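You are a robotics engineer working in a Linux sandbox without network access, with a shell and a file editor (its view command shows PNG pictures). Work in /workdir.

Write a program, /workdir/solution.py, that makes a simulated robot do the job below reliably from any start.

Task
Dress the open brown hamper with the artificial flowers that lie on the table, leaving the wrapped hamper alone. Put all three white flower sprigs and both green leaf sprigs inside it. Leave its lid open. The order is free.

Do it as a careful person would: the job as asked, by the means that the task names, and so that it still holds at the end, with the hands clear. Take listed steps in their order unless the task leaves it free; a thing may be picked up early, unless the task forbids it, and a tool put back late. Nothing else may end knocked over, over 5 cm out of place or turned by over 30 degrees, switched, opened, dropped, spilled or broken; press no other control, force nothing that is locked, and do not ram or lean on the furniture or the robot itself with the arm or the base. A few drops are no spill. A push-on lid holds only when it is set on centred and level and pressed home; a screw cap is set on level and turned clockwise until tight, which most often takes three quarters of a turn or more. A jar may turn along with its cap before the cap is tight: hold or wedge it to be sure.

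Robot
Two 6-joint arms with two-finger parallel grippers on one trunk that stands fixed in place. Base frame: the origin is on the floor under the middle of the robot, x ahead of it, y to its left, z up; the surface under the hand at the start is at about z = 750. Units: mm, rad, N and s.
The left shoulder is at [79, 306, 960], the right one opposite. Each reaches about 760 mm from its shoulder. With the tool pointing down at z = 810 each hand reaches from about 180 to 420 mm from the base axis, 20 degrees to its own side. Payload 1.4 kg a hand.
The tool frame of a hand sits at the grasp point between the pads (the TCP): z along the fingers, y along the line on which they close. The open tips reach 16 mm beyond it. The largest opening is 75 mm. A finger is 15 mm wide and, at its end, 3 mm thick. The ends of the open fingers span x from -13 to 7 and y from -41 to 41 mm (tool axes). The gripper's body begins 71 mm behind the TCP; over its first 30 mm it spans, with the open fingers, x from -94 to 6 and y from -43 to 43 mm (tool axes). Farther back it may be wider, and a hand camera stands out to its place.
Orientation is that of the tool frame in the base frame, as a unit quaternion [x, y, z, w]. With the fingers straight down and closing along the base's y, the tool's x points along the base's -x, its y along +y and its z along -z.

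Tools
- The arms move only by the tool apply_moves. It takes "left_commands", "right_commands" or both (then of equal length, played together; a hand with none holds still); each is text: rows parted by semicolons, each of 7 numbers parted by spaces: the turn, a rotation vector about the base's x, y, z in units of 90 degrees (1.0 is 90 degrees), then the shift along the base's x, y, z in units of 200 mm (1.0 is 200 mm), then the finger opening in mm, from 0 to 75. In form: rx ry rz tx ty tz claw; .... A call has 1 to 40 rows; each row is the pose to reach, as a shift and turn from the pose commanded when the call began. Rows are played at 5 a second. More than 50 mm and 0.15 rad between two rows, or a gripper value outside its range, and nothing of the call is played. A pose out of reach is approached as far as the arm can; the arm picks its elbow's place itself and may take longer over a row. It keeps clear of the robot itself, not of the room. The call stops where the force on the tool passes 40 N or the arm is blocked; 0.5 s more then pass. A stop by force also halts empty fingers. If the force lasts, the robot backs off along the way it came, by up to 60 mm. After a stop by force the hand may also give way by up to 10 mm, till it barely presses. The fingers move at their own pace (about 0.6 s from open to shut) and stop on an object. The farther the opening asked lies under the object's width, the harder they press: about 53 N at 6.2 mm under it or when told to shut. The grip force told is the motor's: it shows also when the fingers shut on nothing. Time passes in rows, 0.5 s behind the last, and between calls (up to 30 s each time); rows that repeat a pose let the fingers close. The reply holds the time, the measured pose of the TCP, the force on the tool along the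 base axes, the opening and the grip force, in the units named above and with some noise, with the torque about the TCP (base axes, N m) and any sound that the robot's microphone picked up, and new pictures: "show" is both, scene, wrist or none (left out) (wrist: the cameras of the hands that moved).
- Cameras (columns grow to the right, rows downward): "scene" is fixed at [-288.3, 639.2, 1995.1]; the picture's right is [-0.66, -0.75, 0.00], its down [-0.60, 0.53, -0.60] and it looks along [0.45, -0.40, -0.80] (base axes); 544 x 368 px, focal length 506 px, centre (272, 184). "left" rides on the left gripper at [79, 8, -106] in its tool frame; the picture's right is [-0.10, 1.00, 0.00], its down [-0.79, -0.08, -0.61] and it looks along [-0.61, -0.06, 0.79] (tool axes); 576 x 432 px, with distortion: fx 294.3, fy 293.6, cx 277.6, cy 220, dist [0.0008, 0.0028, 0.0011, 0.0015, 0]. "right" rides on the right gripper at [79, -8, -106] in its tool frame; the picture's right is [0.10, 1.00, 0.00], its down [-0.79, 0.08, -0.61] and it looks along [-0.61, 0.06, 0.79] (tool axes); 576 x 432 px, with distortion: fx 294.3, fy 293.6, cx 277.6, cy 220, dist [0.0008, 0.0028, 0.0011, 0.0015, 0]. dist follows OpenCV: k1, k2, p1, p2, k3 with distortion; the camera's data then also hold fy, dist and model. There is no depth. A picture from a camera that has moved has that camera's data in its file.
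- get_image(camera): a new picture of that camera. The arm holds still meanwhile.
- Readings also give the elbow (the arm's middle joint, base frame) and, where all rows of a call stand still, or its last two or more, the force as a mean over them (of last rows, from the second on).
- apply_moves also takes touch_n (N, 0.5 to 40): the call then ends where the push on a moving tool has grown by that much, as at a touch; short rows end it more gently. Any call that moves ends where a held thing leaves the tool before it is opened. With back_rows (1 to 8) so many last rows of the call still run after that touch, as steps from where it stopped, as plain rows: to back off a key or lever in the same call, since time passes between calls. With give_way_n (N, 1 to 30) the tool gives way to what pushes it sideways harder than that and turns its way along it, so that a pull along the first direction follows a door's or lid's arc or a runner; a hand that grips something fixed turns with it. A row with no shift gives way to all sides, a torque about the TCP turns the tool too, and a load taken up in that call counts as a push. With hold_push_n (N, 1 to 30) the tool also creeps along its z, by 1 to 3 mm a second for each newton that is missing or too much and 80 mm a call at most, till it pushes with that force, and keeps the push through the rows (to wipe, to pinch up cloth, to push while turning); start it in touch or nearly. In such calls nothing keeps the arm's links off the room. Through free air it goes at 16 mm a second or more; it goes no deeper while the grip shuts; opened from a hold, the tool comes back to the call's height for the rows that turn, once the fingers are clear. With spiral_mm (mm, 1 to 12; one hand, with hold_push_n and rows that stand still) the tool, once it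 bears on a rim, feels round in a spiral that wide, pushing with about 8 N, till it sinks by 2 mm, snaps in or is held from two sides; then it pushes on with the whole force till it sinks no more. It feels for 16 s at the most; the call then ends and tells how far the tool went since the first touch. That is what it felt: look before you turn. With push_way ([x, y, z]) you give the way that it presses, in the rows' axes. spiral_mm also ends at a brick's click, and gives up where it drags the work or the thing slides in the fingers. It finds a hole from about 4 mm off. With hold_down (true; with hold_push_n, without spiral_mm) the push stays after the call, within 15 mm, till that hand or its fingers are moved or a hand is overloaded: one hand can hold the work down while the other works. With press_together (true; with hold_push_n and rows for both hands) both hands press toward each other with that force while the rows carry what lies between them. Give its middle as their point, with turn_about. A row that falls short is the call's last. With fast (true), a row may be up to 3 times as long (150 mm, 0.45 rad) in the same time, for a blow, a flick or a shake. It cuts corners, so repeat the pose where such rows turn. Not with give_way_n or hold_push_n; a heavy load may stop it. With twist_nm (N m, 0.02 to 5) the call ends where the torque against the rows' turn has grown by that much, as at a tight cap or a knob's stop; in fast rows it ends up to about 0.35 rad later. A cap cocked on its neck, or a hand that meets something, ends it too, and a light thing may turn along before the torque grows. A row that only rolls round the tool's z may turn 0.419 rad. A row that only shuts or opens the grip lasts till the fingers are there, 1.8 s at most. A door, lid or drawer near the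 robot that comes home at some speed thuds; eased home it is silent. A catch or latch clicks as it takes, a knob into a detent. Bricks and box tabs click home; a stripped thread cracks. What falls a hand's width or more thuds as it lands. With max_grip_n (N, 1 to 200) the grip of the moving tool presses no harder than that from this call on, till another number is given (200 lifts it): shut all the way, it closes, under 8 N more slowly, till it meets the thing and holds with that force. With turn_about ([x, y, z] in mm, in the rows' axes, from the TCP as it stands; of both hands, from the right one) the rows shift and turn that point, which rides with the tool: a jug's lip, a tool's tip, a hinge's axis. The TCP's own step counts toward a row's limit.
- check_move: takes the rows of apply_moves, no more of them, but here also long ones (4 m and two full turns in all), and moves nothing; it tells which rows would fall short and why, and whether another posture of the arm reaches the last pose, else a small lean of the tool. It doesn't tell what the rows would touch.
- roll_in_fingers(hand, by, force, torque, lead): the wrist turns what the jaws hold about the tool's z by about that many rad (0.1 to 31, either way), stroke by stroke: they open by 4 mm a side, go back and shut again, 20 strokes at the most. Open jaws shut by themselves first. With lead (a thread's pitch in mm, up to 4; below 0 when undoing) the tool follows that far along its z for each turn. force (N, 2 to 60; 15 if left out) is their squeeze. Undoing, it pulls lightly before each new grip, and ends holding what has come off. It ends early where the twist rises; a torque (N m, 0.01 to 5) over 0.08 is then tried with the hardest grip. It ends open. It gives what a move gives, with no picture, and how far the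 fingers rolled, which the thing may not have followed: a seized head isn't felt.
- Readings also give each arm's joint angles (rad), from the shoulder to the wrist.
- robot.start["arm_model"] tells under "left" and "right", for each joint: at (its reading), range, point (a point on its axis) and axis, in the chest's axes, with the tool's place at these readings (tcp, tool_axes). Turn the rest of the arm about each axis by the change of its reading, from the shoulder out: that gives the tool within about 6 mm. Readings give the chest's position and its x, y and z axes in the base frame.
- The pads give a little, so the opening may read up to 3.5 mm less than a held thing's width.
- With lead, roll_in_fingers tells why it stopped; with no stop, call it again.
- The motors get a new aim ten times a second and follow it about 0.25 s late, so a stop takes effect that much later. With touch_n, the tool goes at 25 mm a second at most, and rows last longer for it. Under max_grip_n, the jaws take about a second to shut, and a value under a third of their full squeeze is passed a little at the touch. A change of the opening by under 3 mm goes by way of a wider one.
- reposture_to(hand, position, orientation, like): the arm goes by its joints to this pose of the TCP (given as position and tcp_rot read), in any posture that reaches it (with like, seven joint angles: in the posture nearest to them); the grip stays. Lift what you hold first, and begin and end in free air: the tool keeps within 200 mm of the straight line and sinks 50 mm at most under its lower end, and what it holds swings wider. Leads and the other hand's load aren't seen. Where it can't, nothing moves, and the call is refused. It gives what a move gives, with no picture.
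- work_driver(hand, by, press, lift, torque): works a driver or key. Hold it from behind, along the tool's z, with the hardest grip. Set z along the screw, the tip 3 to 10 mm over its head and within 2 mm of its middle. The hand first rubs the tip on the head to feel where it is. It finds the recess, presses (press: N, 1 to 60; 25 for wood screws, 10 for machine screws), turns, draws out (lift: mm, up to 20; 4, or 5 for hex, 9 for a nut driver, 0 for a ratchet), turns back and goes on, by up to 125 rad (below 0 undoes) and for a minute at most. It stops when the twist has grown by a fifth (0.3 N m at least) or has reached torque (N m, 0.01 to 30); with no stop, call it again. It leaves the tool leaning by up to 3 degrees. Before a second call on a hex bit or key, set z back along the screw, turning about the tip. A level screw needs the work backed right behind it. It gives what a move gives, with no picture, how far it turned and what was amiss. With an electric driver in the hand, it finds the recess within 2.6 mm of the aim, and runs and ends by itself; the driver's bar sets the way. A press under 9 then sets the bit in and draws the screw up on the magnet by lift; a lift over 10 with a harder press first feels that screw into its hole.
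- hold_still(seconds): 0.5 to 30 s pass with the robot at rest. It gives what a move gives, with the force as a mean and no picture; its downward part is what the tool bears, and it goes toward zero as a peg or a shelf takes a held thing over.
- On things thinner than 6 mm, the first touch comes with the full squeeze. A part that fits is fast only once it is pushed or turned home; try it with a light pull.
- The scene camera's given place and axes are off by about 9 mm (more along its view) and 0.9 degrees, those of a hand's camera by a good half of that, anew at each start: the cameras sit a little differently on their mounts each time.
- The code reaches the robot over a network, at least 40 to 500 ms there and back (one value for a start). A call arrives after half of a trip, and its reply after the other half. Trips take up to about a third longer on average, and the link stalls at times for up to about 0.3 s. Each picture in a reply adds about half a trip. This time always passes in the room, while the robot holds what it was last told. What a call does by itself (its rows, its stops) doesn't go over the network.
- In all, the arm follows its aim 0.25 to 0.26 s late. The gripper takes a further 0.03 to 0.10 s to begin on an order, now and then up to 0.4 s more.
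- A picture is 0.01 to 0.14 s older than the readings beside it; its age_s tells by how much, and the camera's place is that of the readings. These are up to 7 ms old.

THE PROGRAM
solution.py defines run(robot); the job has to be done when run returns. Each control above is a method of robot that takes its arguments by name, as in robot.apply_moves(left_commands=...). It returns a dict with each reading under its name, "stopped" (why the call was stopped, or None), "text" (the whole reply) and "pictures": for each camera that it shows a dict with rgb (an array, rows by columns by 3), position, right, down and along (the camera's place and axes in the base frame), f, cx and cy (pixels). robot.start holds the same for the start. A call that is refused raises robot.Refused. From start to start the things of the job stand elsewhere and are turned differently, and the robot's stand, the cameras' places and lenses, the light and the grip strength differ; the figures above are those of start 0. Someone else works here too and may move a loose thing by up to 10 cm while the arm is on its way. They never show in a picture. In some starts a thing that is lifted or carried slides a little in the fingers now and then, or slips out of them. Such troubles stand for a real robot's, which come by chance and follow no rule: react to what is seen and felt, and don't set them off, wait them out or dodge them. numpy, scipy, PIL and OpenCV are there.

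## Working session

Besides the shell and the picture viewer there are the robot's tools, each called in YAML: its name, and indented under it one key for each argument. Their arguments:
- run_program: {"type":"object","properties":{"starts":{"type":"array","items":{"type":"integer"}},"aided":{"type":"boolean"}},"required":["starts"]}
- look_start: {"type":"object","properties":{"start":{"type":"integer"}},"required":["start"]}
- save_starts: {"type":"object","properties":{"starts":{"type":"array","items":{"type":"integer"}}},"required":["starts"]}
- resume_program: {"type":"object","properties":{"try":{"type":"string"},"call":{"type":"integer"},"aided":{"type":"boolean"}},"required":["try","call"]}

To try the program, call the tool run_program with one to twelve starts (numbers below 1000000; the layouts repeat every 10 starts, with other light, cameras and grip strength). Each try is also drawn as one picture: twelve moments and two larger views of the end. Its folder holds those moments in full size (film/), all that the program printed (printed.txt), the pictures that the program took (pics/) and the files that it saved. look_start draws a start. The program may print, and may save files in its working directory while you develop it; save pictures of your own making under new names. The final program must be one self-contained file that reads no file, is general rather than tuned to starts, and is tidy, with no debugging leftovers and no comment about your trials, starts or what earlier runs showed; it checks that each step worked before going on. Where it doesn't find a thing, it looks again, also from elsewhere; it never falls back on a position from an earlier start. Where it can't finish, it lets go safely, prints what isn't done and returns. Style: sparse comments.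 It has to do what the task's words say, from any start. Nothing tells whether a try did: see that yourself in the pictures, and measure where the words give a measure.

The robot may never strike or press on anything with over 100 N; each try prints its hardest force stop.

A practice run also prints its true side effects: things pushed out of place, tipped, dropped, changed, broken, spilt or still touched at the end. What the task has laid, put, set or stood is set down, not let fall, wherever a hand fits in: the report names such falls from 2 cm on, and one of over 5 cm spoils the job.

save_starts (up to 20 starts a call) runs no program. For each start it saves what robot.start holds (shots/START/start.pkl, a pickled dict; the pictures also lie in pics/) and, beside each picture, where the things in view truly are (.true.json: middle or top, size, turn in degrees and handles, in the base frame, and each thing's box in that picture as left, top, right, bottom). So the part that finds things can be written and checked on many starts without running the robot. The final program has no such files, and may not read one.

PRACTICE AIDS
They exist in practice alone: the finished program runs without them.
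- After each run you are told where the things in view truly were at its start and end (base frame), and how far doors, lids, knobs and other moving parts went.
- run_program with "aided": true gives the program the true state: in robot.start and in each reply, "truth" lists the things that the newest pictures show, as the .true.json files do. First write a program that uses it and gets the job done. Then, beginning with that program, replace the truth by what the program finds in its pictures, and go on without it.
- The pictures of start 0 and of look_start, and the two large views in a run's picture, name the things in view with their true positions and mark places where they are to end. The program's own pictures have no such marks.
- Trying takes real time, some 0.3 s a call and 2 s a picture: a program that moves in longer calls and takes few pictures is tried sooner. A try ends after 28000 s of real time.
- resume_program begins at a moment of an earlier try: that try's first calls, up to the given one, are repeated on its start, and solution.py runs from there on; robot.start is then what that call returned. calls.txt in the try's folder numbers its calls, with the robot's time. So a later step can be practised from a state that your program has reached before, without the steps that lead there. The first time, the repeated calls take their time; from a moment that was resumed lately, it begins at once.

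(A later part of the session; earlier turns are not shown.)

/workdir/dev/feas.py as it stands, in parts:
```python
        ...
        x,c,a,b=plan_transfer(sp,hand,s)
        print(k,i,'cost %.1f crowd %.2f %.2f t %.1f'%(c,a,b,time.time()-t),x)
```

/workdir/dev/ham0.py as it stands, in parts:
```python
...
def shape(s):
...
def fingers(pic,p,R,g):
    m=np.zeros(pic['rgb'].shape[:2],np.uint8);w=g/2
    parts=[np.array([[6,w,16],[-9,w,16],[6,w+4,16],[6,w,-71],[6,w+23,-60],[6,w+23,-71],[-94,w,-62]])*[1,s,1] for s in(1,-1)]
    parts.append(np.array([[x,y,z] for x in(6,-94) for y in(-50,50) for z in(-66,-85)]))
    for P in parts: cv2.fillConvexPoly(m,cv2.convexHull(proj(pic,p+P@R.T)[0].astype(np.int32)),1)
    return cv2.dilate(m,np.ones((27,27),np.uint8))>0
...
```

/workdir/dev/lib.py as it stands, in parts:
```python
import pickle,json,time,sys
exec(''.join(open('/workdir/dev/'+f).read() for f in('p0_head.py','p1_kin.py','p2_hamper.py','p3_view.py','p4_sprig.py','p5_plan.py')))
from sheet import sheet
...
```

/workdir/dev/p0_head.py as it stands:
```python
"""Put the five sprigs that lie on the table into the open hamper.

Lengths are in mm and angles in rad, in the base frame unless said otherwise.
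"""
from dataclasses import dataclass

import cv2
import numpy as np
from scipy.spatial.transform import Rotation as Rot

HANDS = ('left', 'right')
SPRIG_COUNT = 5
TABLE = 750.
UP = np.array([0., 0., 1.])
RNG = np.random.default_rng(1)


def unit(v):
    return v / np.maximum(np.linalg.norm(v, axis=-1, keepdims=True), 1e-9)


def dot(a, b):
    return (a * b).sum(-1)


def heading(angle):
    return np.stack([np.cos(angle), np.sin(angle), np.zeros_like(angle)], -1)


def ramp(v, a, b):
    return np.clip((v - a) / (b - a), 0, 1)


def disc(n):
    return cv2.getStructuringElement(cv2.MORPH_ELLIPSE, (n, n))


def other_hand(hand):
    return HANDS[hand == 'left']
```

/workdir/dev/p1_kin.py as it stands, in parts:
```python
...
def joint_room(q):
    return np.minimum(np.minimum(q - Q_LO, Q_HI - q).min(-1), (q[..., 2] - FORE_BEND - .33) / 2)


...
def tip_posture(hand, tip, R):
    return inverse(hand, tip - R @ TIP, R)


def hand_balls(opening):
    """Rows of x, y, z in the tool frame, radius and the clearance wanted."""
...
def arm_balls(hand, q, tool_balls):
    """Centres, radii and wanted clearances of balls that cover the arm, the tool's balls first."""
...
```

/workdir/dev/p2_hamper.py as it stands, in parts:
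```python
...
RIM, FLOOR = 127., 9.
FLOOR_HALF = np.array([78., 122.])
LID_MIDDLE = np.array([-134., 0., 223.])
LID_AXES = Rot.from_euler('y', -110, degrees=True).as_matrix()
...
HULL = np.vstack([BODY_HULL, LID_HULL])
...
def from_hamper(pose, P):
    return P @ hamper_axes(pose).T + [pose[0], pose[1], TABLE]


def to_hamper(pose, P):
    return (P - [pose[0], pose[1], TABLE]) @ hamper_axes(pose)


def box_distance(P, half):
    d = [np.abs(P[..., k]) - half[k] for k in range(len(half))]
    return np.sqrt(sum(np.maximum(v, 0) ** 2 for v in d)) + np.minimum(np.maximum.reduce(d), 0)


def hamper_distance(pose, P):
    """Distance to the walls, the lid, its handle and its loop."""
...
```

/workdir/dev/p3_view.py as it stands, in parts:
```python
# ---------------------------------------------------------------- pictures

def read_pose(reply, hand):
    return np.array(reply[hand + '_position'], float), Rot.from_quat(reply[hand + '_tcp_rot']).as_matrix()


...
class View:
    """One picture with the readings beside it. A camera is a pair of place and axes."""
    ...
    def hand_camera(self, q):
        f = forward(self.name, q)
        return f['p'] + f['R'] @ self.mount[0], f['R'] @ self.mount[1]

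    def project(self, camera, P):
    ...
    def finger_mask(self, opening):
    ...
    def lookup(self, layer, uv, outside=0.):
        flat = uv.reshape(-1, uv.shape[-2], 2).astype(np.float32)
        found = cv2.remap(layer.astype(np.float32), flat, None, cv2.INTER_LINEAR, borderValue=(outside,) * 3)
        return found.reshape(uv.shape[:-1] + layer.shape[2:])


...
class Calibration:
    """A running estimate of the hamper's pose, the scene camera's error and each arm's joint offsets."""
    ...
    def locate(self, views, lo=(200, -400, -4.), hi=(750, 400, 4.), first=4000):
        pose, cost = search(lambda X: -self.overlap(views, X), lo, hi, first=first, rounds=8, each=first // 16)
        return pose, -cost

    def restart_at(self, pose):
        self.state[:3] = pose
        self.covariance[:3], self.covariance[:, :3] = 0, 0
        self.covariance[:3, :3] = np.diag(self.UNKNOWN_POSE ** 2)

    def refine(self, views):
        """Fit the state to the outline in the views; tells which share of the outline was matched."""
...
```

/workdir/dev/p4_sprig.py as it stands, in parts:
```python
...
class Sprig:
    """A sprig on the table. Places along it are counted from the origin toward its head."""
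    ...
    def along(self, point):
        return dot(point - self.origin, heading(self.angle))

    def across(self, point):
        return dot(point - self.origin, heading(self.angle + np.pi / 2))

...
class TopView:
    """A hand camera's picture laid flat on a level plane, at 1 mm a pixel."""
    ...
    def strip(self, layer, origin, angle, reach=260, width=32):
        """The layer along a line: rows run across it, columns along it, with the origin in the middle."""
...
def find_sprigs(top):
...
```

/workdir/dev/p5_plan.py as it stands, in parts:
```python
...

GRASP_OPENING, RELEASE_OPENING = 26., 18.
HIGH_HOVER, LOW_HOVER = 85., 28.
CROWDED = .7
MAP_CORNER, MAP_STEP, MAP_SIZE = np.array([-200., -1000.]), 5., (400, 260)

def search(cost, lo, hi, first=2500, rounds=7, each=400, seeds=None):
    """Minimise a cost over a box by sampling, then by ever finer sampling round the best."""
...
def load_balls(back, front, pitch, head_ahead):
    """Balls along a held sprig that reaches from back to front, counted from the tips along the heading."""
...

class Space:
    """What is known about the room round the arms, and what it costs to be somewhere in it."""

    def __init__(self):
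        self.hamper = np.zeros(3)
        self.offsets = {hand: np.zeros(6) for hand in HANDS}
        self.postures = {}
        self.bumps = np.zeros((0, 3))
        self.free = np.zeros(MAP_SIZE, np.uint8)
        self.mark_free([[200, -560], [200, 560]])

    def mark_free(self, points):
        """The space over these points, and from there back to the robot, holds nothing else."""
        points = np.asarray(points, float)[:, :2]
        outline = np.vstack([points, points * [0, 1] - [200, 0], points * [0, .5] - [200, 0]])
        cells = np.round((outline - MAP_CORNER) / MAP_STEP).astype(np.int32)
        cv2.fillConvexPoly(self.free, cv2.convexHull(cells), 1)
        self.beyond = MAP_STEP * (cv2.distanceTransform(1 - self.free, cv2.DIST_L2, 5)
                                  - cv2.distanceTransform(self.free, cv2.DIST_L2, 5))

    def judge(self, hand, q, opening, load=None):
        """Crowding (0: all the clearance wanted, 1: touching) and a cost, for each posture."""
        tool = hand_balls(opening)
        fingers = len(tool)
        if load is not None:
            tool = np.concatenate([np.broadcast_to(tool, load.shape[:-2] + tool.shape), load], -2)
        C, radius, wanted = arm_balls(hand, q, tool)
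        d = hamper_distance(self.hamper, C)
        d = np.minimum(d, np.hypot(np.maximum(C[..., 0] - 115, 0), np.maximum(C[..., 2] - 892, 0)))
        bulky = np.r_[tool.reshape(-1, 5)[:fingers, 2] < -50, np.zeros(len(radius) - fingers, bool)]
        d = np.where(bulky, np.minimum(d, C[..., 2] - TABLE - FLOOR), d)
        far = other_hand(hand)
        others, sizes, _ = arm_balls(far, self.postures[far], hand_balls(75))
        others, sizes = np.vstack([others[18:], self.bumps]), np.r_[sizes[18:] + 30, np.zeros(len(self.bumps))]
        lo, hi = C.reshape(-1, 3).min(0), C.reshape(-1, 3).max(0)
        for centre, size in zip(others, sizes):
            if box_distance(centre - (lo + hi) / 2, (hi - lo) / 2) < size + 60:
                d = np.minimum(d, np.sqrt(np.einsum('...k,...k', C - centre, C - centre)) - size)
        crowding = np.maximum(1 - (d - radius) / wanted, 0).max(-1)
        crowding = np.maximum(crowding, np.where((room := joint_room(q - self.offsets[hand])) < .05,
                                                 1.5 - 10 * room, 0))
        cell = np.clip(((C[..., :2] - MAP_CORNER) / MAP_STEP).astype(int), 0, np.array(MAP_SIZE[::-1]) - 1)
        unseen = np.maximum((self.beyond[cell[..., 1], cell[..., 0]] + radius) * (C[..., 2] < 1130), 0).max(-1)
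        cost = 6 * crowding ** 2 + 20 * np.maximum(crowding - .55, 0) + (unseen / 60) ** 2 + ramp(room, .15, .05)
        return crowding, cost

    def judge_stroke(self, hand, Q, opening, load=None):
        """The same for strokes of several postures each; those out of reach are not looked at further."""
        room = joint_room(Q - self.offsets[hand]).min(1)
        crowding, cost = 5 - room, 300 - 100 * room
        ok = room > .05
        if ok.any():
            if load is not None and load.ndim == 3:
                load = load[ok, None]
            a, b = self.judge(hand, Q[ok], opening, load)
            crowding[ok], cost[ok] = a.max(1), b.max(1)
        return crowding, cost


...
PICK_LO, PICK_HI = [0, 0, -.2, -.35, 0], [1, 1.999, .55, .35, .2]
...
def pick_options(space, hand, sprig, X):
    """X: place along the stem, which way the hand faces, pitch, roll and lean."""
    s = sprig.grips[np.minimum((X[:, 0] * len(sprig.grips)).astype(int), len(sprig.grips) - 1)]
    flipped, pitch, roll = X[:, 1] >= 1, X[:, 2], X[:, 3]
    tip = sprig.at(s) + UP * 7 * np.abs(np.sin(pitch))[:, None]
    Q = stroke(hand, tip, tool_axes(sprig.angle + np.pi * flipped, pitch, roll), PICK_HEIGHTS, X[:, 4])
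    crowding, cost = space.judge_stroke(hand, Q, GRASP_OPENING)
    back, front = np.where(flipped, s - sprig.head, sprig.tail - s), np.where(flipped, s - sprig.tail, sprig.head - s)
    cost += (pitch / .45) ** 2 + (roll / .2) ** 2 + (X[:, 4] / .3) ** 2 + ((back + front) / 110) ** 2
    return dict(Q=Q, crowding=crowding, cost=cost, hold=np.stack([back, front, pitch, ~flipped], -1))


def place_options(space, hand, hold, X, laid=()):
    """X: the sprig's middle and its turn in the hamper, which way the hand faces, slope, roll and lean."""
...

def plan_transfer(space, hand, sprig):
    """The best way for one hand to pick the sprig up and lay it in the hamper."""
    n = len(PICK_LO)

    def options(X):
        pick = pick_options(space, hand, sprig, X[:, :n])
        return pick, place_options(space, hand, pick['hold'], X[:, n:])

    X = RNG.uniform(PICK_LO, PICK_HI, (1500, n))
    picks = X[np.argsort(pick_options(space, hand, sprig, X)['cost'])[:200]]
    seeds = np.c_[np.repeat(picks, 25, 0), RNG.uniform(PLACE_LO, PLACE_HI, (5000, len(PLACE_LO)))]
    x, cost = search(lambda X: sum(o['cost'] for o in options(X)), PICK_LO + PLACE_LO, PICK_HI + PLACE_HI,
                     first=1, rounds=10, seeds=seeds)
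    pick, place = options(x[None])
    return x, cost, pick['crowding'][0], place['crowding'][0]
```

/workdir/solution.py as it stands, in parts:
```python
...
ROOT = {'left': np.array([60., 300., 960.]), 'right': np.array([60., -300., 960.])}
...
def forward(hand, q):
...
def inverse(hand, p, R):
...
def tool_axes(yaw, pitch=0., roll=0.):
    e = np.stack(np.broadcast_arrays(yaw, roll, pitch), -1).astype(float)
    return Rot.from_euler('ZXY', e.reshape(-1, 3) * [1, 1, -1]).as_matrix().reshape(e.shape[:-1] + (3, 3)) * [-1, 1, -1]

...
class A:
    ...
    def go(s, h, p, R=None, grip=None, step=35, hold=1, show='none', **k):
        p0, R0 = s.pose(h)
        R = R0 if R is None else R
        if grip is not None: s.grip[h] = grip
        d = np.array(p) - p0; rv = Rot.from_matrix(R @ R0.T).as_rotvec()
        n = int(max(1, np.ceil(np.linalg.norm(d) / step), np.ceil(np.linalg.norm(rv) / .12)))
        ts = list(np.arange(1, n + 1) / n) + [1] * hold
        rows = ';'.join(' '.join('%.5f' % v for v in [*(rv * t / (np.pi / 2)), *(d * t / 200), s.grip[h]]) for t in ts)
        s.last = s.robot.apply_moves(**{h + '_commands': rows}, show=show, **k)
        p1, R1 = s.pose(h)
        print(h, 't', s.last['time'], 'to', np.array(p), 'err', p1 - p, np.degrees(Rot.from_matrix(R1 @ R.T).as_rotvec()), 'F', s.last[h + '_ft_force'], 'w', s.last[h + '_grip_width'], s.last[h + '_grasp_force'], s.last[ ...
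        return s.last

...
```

```bash
cd /workdir/dev; python3 - <<'EOF'
s=open('p5_plan.py').read()
a=s.index("class Space:")
b=s.index("    def judge_stroke")
new='''class Space:
    """What is known about the room round the arms, and what it costs to be somewhere in it."""

    def __init__(self, calibration):
        self.calibration = calibration
        self.caution = 1.
        self.free = np.zeros(MAP_SIZE, np.uint8)
        self.mark_free(np.array([[240, -620], [240, 620]]))

    @property
    def hamper(self):
        return self.calibration['hamper']

    def mark_free(self, points):
        """The space over these points, and from there back to the robot, is taken to hold nothing else."""
        points = points[:, :2]
        outline = np.vstack([points, points * [0, 1] - [200, 0], points * [0, .5] - [200, 0]])
        cells = np.round((outline - MAP_CORNER) / MAP_STEP).astype(np.int32)
        cv2.fillConvexPoly(self.free, cv2.convexHull(cells), 1)
        self.beyond = MAP_STEP * (cv2.distanceTransform(1 - self.free, cv2.DIST_L2, 5)
                                  - cv2.distanceTransform(self.free, cv2.DIST_L2, 5))

    def judge(self, hand, q, opening, load=None, lowest=None):
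        """Crowding (0: all the clearance wanted, 1: touching) and a cost, for each posture."""
        tool = hand_balls(opening)
        bulky = tool[:, 2] < -50
        if load is not None:
            tool = np.concatenate([np.broadcast_to(tool, load.shape[:-2] + tool.shape), load], -2)
        C, radius, wanted = arm_balls(hand, q, tool)
        x, z = C[..., 0], C[..., 2]
        d = np.minimum(hamper_distance(self.hamper, C), np.hypot(np.maximum(x - STAND[0], 0), np.maximum(z - STAND[1], 0)))
        d = np.where(np.pad(bulky, (0, len(radius) - len(bulky))), np.minimum(d, z - TABLE - FLOOR), d)
        if lowest is not None:
            d = np.minimum(d, z - lowest)
        room = joint_room(q - self.calibration[hand])
        crowding = np.maximum(np.maximum(1 - (d - radius) / wanted, 0).max(-1), (room < .05) * (1.5 - 10 * room))
        cell = np.clip(((C[..., :2] - MAP_CORNER) / MAP_STEP).astype(int), 0, np.array(MAP_SIZE[::-1]) - 1)
        unknown = np.maximum((self.beyond[cell[..., 1], cell[..., 0]] + radius) * ramp(z - radius, 1130, 1080), 0).max(-1)
        cost = 6 * crowding ** 2 + 20 * np.maximum(crowding - .55, 0) + ramp(room, .15, .05)
        return crowding, cost + self.caution * (unknown / 35 + (unknown / 110) ** 2)

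'''
s=s[:a]+new+s[b:]
s=s.replace("room = joint_room(Q - self.offsets[hand]).min(1)","room = joint_room(Q - self.calibration[hand]).min(1)")
s=s.replace("CROWDED = .7\n","CROWDED = .75\nSTAND = 115., 892.\n")
s=s.replace("GRASP_OPENING, RELEASE_OPENING = 26., 18.","GRASP_OPENING, RELEASE_OPENING, LOOK_OPENING = 30., 18., 4.")
s+='''

def plan_path(space, hand, start, goal, opening, load=None):
    """Postures that lead clear of everything from start to goal, or None."""
    direct = start + np.outer(np.linspace(0, 1, 4), goal - start)
    nearest = forward(hand, direct[::3])['p'][:, 0].min()

    def judge(X, count):
        corners = direct + np.pad(X.reshape(-1, 2, 6), ((0, 0), (1, 1), (0, 0)))
        legs = np.diff(corners, axis=1)
        Q = corners[:, :-1, None] + (np.arange(count)[:, None] + .5) / count * legs[:, :, None]
        Q = Q.reshape(len(X), -1, 6)
        crowding, cost = space.judge(hand, Q, opening, load, lowest=TABLE + 40)
        if load is not None:
            cost += (np.maximum(nearest - forward(hand, Q)['p'][..., 0], 0) / 60) ** 2
        length = np.linalg.norm(legs * [2, 1.5, 1.5, 1, 1, .5], axis=-1)
        return corners, crowding.max(1), cost.max(1) + 2 * cost.mean(1) + .6 * length.sum(1) + .15 * (length ** 2).sum(1)

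    allowed = max(CROWDED, space.judge(hand, direct[::3], opening, load, lowest=TABLE + 40)[0].max() + .05)
    for span, count, first in ((.6, 8, 400), (1.1, 12, 1500), (1.5, 16, 3000)):
        seeds = RNG.normal(size=(200, 12)) * np.linspace(0, span / 2, 200)[:, None]
        x, _ = search(lambda X: judge(X, count)[2], [-span] * 12, [span] * 12, first, 10, first // 4, seeds)
        corners, crowding, _ = judge(x[None], 40)
        if crowding[0] < allowed:
            return corners[0, 1:]
    return None


def visibility(view, camera, hamper, points, covered):
    """How well each camera (from 0 to 1) shows each point; covered marks the pixels that are of no use."""
    uv, depth = view.project(camera, points)
    clear = cv2.erode((~covered).astype(np.uint8), disc(31), borderValue=0)
    sight = camera[0][..., None, :] - points
    distance = np.linalg.norm(sight, axis=-1)
    on_table = points[:, 2] < TABLE + FLOOR
    flat = ramp(sight[..., 2] / distance, .5, .85) * ramp(distance, 520, 330) * ~hamper_hides(hamper, camera[0], points)
    return view.lookup(clear, uv) * (depth > 150) * np.where(on_table, flat, ramp(distance, 650, 400))


def plan_look(space, view, start, points, worth, used):
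    """A posture from which the hand's camera shows the points that are worth most, away from the used places."""
    hand = view.name
    covered = view.finger_mask(LOOK_OPENING) > 0

    def postures(X):
        out = np.arctan2(X[:, 1] - ROOT[hand][1], X[:, 0] - ROOT[hand][0])
        return tip_posture(hand, X[:, :3], tool_axes(out + X[:, 3], X[:, 4], X[:, 5]))

    def judge(Q):
        camera = view.hand_camera(Q)
        crowding, cost = space.judge(hand, Q, LOOK_OPENING, lowest=TABLE + 70)
        for place in used:
            cost += 4 * ramp(np.linalg.norm(camera[0] - place, axis=-1), 110, 30)
        gain = visibility(view, camera, space.hamper, points, covered) @ worth / worth.sum()
        return gain, 2 * cost + .3 * np.linalg.norm(Q - start, axis=-1) - 20 * gain + 100 * (crowding > .4)

    y = ROOT[hand][1]
    x, cost = search(lambda X: judge(postures(X))[1], [170, y - 450, TABLE + 90, -1.9, -.6, -.5],
                     [560, y + 450, TABLE + 300, 1.9, .6, .5], first=3000, each=300)
    q = postures(x[None])
    return q[0], judge(q)[0][0], cost
'''
open('p5_plan.py','w').write(s)

s=open('p2_hamper.py').read()
s+='''

def hamper_hides(pose, eye, points):
    """Whether the body or the lid stands between each eye and each point."""
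    a, b = to_hamper(pose, eye)[..., None, :], to_hamper(pose, points)
    hidden = False
    for middle, axes, half in ((UP * RIM / 2, np.eye(3), (100, 143, RIM / 2)), (LID_MIDDLE, LID_AXES, (102, 147, 14))):
        u, v = (a - middle) @ axes, (b - middle) @ axes
        enter, leave = 0, 1
        for k in range(3):
            t = [(sign * half[k] - u[..., k]) / (v[..., k] - u[..., k] + 1e-6) for sign in (-1, 1)]
            enter, leave = np.maximum(enter, np.minimum(*t)), np.minimum(leave, np.maximum(*t))
        hidden = hidden | (enter < leave)
    return hidden
'''
s=s.rstrip('\n')+'\n'
open('p2_hamper.py','w').write(s)
EOF
cat > p6_job.py <<'EOF'


# ---------------------------------------------------------------- moving

PARKED = {'left': np.array([.95, -.2, 1.95, 1.3, 0, 0]), 'right': np.array([-.95, -.2, 1.95, 1.3, 0, 0])}
BRISK, GENTLE = 24., 12.
GUARD_N = 14


class Trouble(Exception):
    """A step did not work out; the job goes on from a new look."""


def spaced(hand, corners, step):
    """Postures along the straight joint path through the corners, at most a step apart, slower toward the ends."""
    dense = np.vstack([np.linspace(a, b, 30, endpoint=False) for a, b in zip(corners, corners[1:])] + [corners[-1]])
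    f = forward(hand, dense)
    moved = [np.linalg.norm(np.diff(f[part], axis=0), axis=-1) for part in ('p', 'wrist')]
    turned = np.linalg.norm(np.diff(f['R'], axis=0), axis=(1, 2)) / np.sqrt(2)
    way = np.r_[0, np.cumsum(np.maximum.reduce(moved + [230 * turned]) + 1e-6)]
    count = int(way[-1] / step) + 2
    marks = np.cumsum(np.r_[.5, np.ones(count - 2), .5]) * way[-1] / (count - 1)
    return np.stack([np.interp(marks, way, joint) for joint in dense.T], 1)


class Arms:
    """Moves in true postures, which are the read ones plus the calibration's offsets."""

    def __init__(self, robot, space):
        self.robot, self.space, self.reply = robot, space, robot.start
        self.aim = {hand: self.read(hand) for hand in HANDS}
        self.parked = set()

    def read(self, hand):
        return inverse(hand, *read_pose(self.reply, hand))

    def posture(self, hand):
        return self.read(hand) + self.space.calibration[hand]

    def tip(self, hand):
        f = forward(hand, self.posture(hand))
        return f['p'] + f['R'] @ TIP

    def holding(self, hand):
        return self.reply[hand + '_grip_width'] > .7

    def send(self, hand, postures, opening, **options):
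        start, poses = forward(hand, self.aim[hand]), forward(hand, postures)
        turns = Rot.from_matrix(poses['R'] @ start['R'].T).as_rotvec() / (np.pi / 2)
        rows = np.c_[turns, (poses['p'] - start['p']) / 200, np.full(len(postures), opening)]
        text = '; '.join(' '.join(f'{v:.5f}' for v in row) for row in rows)
        self.reply = self.robot.apply_moves(**{hand + '_commands': text}, **options)
        self.aim[hand] = self.read(hand) if self.reply['stopped'] else postures[-1]
        self.parked.discard(hand)
        return not self.reply['stopped']

    def follow(self, hand, postures, opening, step=BRISK, trust=.4, show='none', **options):
        """Go through the postures. The soft arm trails its aim; trust is the share of that lag made up for."""
        self.aim[hand] = self.aim[hand] + trust * (self.read(hand) - self.aim[hand])
        path = spaced(hand, np.vstack([self.aim[hand], postures - self.space.calibration[hand]]), step)
        if show != 'none':
            path = np.vstack([path, path[-1]])
        parts = np.array_split(path, len(path) // 28 + 1)
        return all(self.send(hand, part, opening, show=show if part is parts[-1] else 'none', **options) for part in parts)

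    def grip(self, hand, opening, rows=4, show='none'):
        self.send(hand, np.tile(self.aim[hand], (rows, 1)), opening, show=show)

    def lag(self, hand):
        return forward(hand, self.read(hand))['p'] - forward(hand, self.aim[hand])['p']

    def travel(self, hand, goal, opening, load=None, show='none'):
        """Go to a posture by a clear path, with the other arm out of the way."""
        if goal is not PARKED[hand]:
            self.park(other_hand(hand))
        start = self.posture(hand)
        path = plan_path(self.space, hand, start, goal, opening, load)
        if path is None:
            raise Trouble(f'no clear path for the {hand} arm')
        arrived = self.follow(hand, path, opening, show=show)
        if load is not None and not self.holding(hand):
            return
        if not arrived or np.linalg.norm(self.lag(hand)) > 30:
            self.space.caution *= 1.5
            self.retreat(hand, np.vstack([start, path]), opening)
            raise Trouble(f'the {hand} arm met something')

    def retreat(self, hand, path, opening):
        """Go back to the beginning of a path from somewhere on it."""
        path = spaced(hand, path, GENTLE)
        here = np.argmin(np.linalg.norm(path - self.posture(hand), axis=1))
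        self.follow(hand, path[here::-1], opening, GENTLE)

    def park(self, hand):
        if hand not in self.parked:
            self.travel(hand, PARKED[hand], max(LOOK_OPENING, self.reply[hand + '_grip_width']))
            self.parked.add(hand)


# ---------------------------------------------------------------- the job

TABLE_SPOTS = np.array([[x, y, TABLE] for x in range(200, 740, 55) for y in range(-660, 661, 55)], float)


def finger_offset(view, opening):
    """How far along the tool's y the camera shows the middle between the fingers."""
    y, z = np.meshgrid(np.arange(-45, 45.1, .5), np.arange(-6, 9, 2.))
    uv, _ = view.project(view.mount, np.dstack([np.full(y.shape, 4.), y, z]))
    shade = np.log(view.lookup(view.image, uv).max(-1) + 1).mean(0)
    band = np.arange(int(opening) - 10, int(opening) + 24)
    middles = np.arange(90 - 16, 90 + 17)
    odd = np.abs(shade[middles[:, None] + band] - shade[middles[:, None] - band]).sum(1)
    return (middles[np.argmin(odd)] - 90) / 2


def match_sprig(sprig, found, spot, tolerance):
    """The sprig as a nearer picture shows it, or None if it no longer lies there."""
    for new in sorted(found, key=lambda new: abs(new.across(spot))):
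        turn = (new.angle - sprig.angle + np.pi / 2) % np.pi - np.pi / 2
        if abs(new.across(spot)) > tolerance or abs(turn) > .2 or not new.tail - 15 < new.along(spot) < new.neck + 15:
            continue
        ends = sorted([(sprig.along(new.at(new.tail)), new.tail_seen), (sprig.along(new.at(new.neck)), new.neck_seen)])
        shifts = np.array([place for place, _ in ends]) - [sprig.tail, sprig.neck]
        seen = shifts[[bool(seen) for _, seen in ends]]
        shift = seen[np.argmin(np.abs(seen))] if len(seen) else 0
        if abs(shift) < tolerance + 10 and shifts[0] > -tolerance - 20 and shifts[1] < tolerance + 45:
            angle = sprig.angle + turn
            origin = new.at(new.along(spot)) + (shift - sprig.along(spot)) * heading(angle)
            return replace(sprig, origin=origin, angle=angle)
    return None


class Job:
    def __init__(self, robot):
        views = [View(robot.start, name) for name in ('scene',) + HANDS]
        self.views = {view.name: view for view in views}
        self.calibration = Calibration(views)
        self.space = Space(self.calibration)
        self.arms = Arms(robot, self.space)
        self.sprigs, self.laid, self.used, self.surveyed = [], [], [], set()
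        self.unseen = np.ones(len(TABLE_SPOTS))
        for hand in HANDS:
            self.space.mark_free(self.arms.tip(hand) + 45 * heading(np.arange(8) * np.pi / 4))
        self.calibration.restart_at(self.calibration.locate(views)[0])
        self.fit_hamper(views)
        for hand in HANDS:
            self.note_sprigs(self.views[hand])

    def new_views(self):
        views = [View(self.arms.reply, name) for name in self.arms.reply['pictures']]
        self.views.update({view.name: view for view in views})
        return views

    def fit_hamper(self, views):
        """Follow the hamper, also if it has been moved; tells which share of its outline was matched."""
        old = self.space.hamper.copy()
        far, near = np.array([130, 130, .7]), np.array([14, 14, .08])
        pose, score = self.calibration.locate(views, old - far, old + far, 1000)
        if (np.abs(pose - old) > 1.5 * near).any() and score > .03 + 1.03 * self.calibration.locate(views, old - near, old + near, 200)[1]:
            say('hamper moved', old, pose)
            self.calibration.restart_at(pose)
        share = self.calibration.refine(views)
        self.space.mark_free(from_hamper(self.space.hamper, HULL))
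        say('hamper', self.space.hamper * [1, 1, 57.3], 'share %.2f' % share, [np.degrees(self.calibration[h]) for h in HANDS])
        return share

    def note_sprigs(self, view):
        """Bring the list of the sprigs on the table up to date with a picture."""
        camera = self.calibration.camera(view)

        def shown(points):
            return visibility(view, camera, self.space.hamper, points, view.hidden) > .25

        found = [sprig for sprig in find_sprigs(TopView(view, camera, TABLE))
                 if box_distance(to_hamper(self.space.hamper, sprig.at(np.median(sprig.grips))), FLOOR_HALF) > 5]
        kept = [old for old in self.sprigs if shown(old.at(np.linspace(old.tail, old.neck, 8))).mean() < .6]
        for new in found:
            kept = [old for old in kept if old.distance(new.points()).min() > 18 or abs(np.sin(new.angle - old.angle)) > .2]
            self.space.mark_free(new.points())
        self.sprigs = found + kept
        self.unseen[shown(TABLE_SPOTS)] = 0
        say('found', found)
        return found

    def look(self, points, worth, hands=HANDS):
        """Show the points to whichever hand's camera sees them best; None if none does."""
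        plans = {hand: plan_look(self.space, self.views[hand], self.arms.posture(hand), points, worth, self.used)
                 for hand in hands}
        hand = min(plans, key=lambda hand: plans[hand][2])
        posture, gain, cost = plans[hand]
        say('look', hand, 'gain %.2f cost %.1f' % (gain, cost))
        if gain < .02 or cost > 60:
            return None
        self.arms.travel(hand, posture, LOOK_OPENING, show='both')
        self.fit_hamper([view for view in self.new_views() if view.name != other_hand(hand)])
        self.used.append(self.calibration.camera(self.views[hand])[0])
        return self.note_sprigs(self.views[hand])

    def survey_hamper(self, hand):
        """A look at the whole hamper also tells where this arm truly is."""
        if hand not in self.surveyed:
            outline = from_hamper(self.space.hamper, HULL[HULL[:, 2] > 100])
            self.look(outline, np.ones(len(outline)), [hand])
            self.surveyed.add(hand)

    def uppermost(self):
        """The sprig to take next: one whose stem nothing else lies across, near the arm at work."""
        def rank(sprig):
            stem = sprig.at(np.linspace(sprig.tail, sprig.neck, 20))
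            gap = min([other.distance(stem).min() for other in self.sprigs if other is not sprig] + [12])
            return 100 * gap - min(np.linalg.norm(self.arms.tip(hand) - sprig.origin) + 500 * (hand in self.arms.parked)
                                   for hand in HANDS)
        return max(self.sprigs, key=rank, default=None)

    def find_next(self):
        """Look until a sprig that can be taken is in full view; None if the table shows no more."""
        self.used = []
        doubts, sweeps = 0, 0
        for _ in range(16):
            target = self.uppermost()
            if target is None:
                worth = self.unseen * (1 + 2 * ramp(TABLE_SPOTS[:, 0], 600, 450))
                found = self.look(TABLE_SPOTS, worth) if worth.sum() > 0 else None
                if found is None:
                    sweeps += 1
                    if sweeps == 2:
                        return None
                    self.unseen[:] = 1
                    continue
            else:
                margin = 20 if target.whole else 60
                line = target.at(np.linspace(target.tail - margin, target.head + margin, 11))
                points = np.vstack([line + side * heading(target.angle + np.pi / 2) for side in (-25, 0, 25)])
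                hand = HANDS[int(target.origin[1] < self.space.hamper[1])]
                self.survey_hamper(hand)
                found = self.look(points, np.ones(len(points)))
                if found is None:
                    self.sprigs = [sprig for sprig in self.sprigs if sprig is not target]
                    continue
            target = self.uppermost()
            if any(target is sprig for sprig in found):
                doubts += 1
                if target.whole:
                    return target
                if doubts > 3:
                    return replace(target, head=max(target.head, target.neck + 45))
        return None

    def pick(self, hand, sprig, x):
        """Take the sprig by its stem; returns how it is held."""
        arms = self.arms
        opening = np.clip(2 * sprig.room - 14, 16, GRASP_OPENING)

        def plan():
            option = pick_options(self.space, hand, sprig, x[None])
            if option['crowding'][0] > CROWDED + .1:
                raise Trouble('no room for the hand at the sprig')
            return option['Q'][0], option['hold'][0], option['tip'][0]

        def seen_again(tolerance):
            view, = self.new_views()
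            self.calibration.refine([view])
            found = find_sprigs(TopView(view, self.calibration.camera(view), TABLE))
            again = match_sprig(sprig, found, spot, tolerance)
            say('again', found, '->', again and (again.origin - sprig.origin, np.degrees(again.angle - sprig.angle)))
            if again is None:
                self.note_sprigs(view)
                self.unseen[np.linalg.norm(TABLE_SPOTS - spot, axis=1) < 220] = 1
                raise Trouble('the sprig is not where it was')
            return again

        Q, hold, spot = plan()
        arms.travel(hand, Q[-1], 50, show='wrist')
        sprig = seen_again(25)
        Q, hold, spot = plan()
        try:
            arms.follow(hand, Q[:0:-1], opening, GENTLE, show='wrist')
            sprig = seen_again(12)
            side = forward(hand, Q[0])['R'][:, 1] * [1, 1, 0]
            offset = finger_offset(self.views[hand], opening)
            sprig = replace(sprig, origin=sprig.origin - offset * side)
            Q, hold, spot = plan()
            R = forward(hand, Q[0])['R']
            say('low', arms.tip(hand) - spot, 'offset', offset)
            for depth in (14, 24):
                down = tip_posture(hand, spot + np.outer([14, -depth], UP), R)
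                arms.follow(hand, down[int(depth > 14):], opening, 9, trust=float(depth == 14))
                say('pressed', arms.tip(hand) - spot, arms.lag(hand), arms.reply[hand + '_ft_force'])
                if arms.reply['stopped'] or arms.lag(hand)[2] > 6:
                    break
            if arms.tip(hand)[2] > TABLE + 16:
                raise Trouble('the fingers did not get down to the table')
            arms.grip(hand, 0)
            say('grip', arms.reply[hand + '_grip_width'], arms.tip(hand) - spot)
            if not arms.holding(hand):
                raise Trouble('the fingers missed the stem')
        except Trouble:
            arms.grip(hand, opening, 2)
            arms.follow(hand, Q[2:], opening, GENTLE, trust=0)
            raise
        arms.follow(hand, Q[1:], 0, GENTLE, trust=0)
        if not arms.holding(hand):
            arms.follow(hand, Q[2:], opening, GENTLE)
            raise Trouble('the sprig slipped as it was lifted')
        return hold

    def place(self, hand, hold):
        """Carry the sprig over the hamper and lay it on the floor; returns the points where it lies."""
        arms = self.arms
        load = load_balls(*hold[:3], hold[3] > 0)
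        x = None

        def options(X):
            return place_options(self.space, hand, np.tile(hold, (len(X), 1)), X, self.laid)

        for _ in range(4):
            last, pose = x, self.space.hamper.copy()
            x, cost = search(lambda X: options(X)['cost'] + (0 if last is None else 2 * np.abs(X - last)[:, 2:4].sum(1)),
                             PLACE_LO, PLACE_HI, first=4000, seeds=None if last is None else last[None])
            option = options(x[None])
            Q = option['Q'][0]
            say('place', x * [1, 1, 57, 1, 57, 57, 57], 'cost %.1f crowding %.2f' % (cost, option['crowding'][0]))
            if option['crowding'][0] > CROWDED + .1:
                raise Trouble('no room for the hand in the hamper')
            if last is not None and np.abs(Q[-1] - arms.posture(hand)).max() < .15 and settled:
                break
            arms.travel(hand, Q[-1], 0, load, show='both')
            if not arms.holding(hand):
                raise Trouble('the sprig slipped on the way')
            share = self.fit_hamper([view for view in self.new_views() if view.name != other_hand(hand)])
            settled = share > .35 and (np.abs(self.space.hamper - pose) < [25, 25, .12]).all()
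        else:
            raise Trouble('the hamper could not be made out')
        arms.follow(hand, Q[-1:-3:-1], 0, GENTLE)
        if arms.holding(hand):
            arms.follow(hand, Q[-3::-1], 0, GENTLE, trust=1, touch_n=GUARD_N)
        height = (arms.tip(hand) - option['tip'][0])[2]
        say('down', arms.tip(hand) - option['tip'][0], arms.lag(hand), arms.reply[hand + '_ft_force'], arms.reply['stopped'])
        if not arms.holding(hand) or height > 25:
            slipped = not arms.holding(hand)
            arms.retreat(hand, Q[::-1], 0)
            raise Trouble('the sprig slipped on the way down' if slipped else 'the hand met something in the hamper')
        arms.grip(hand, RELEASE_OPENING, 3)
        arms.follow(hand, Q[1:], RELEASE_OPENING, 16, trust=0, show='wrist')
        self.new_views()
        return option['tip'][0] + np.linspace(*hold[:2], 9)[:, None] * heading(option['yaw'][0])

    def transfer(self, sprig):
        plans = {hand: plan_transfer(self.space, hand, sprig) for hand in HANDS}
        hand = min(plans, key=lambda hand: plans[hand][1])
        x, cost, *crowding = plans[hand]
        say('transfer', hand, sprig, x[:5] * [100, 1, 57, 57, 57], 'cost %.1f' % cost, np.array(crowding) * 100)
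        self.survey_hamper(hand)
        hold = self.pick(hand, sprig, x[:len(PICK_LO)])
        self.sprigs = [other for other in self.sprigs if other.distance(sprig.origin) > 5]
        points = self.place(hand, hold)
        self.laid.append(to_hamper(self.space.hamper, points)[:, :2])

    def work(self):
        for _ in range(SPRIG_COUNT + 10):
            if len(self.laid) == SPRIG_COUNT:
                break
            try:
                sprig = self.find_next()
                if sprig is None:
                    break
                self.transfer(sprig)
            except Trouble as trouble:
                print(f'{trouble}; looking again')
        for hand in HANDS:
            self.arms.park(hand)
        print(f'{len(self.laid)} of {SPRIG_COUNT} sprigs are in the hamper')


def run(robot):
    Job(robot).work()
EOF
sed -i 's/from dataclasses import dataclass/from dataclasses import dataclass, replace/' p0_head.py
sed -i 's/return dict(Q=Q, crowding=crowding, cost=cost, hold=np.stack/return dict(Q=Q, crowding=crowding, cost=cost, tip=tip, hold=np.stack/' p5_plan.py
cat > devtail.py <<'EOF'


import pickle, time, traceback
np.set_printoptions(precision=1, suppress=True, linewidth=250)
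Sprig.__repr__ = lambda s: f"<{s.at((s.tail+s.head)/2)[:2].round()} a{np.degrees(s.angle)%360:.0f} L{s.head-s.tail:.0f} st{s.neck-s.tail:.0f} r{s.room}{' W' if s.whole else ''} {'T'*int(s.tail_seen)}{'N'*int(s.neck_seen)}>"
REC = None
def say(*a):
    print(f"[{len(REC.log)-1} t{REC.t:.0f}]", *a, flush=True)
class Rec:
    def __init__(s, robot):
        s.r = robot; s.log = [('start', {}, robot.start)]; s.start = robot.start; s.Refused = robot.Refused; s.t = 0
    def __getattr__(s, n):
        f = getattr(s.r, n)
        def g(**k):
            out = f(**k); s.log.append((n, k, out)); s.t = out.get('time', s.t)
            if out.get('stopped'): say('STOP', out['stopped'][:200])
            if 'sound' in out.get('text', '').lower() and 'thud' in out['text']: say('SOUND thud')
            return out
        return g
_run = run
def run(robot):
    global REC
    REC = Rec(robot)
    try:
        _run(REC)
    finally:
        pickle.dump(REC.log, open('log.pkl', 'wb'))
        print('cpu', time.process_time())
EOF
cat > build.py <<'EOF'
import sys,re,glob,os
os.chdir(os.path.dirname(os.path.abspath(__file__)))
parts=[open(f).read().strip('\n') for f in sorted(glob.glob('p[0-9]_*.py'))]
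src='\n\n\n'.join(parts)+'\n'
if 'final' in sys.argv:
    src=''.join(l for l in src.splitlines(True) if not l.lstrip().startswith('say('))
else:
    src+=open('devtail.py').read()
compile(src,'s','exec')
open('../solution.py','w').write(src)
print(len(src.splitlines()),'lines')
EOF
python3 build.py
```

```text
1186 lines
```

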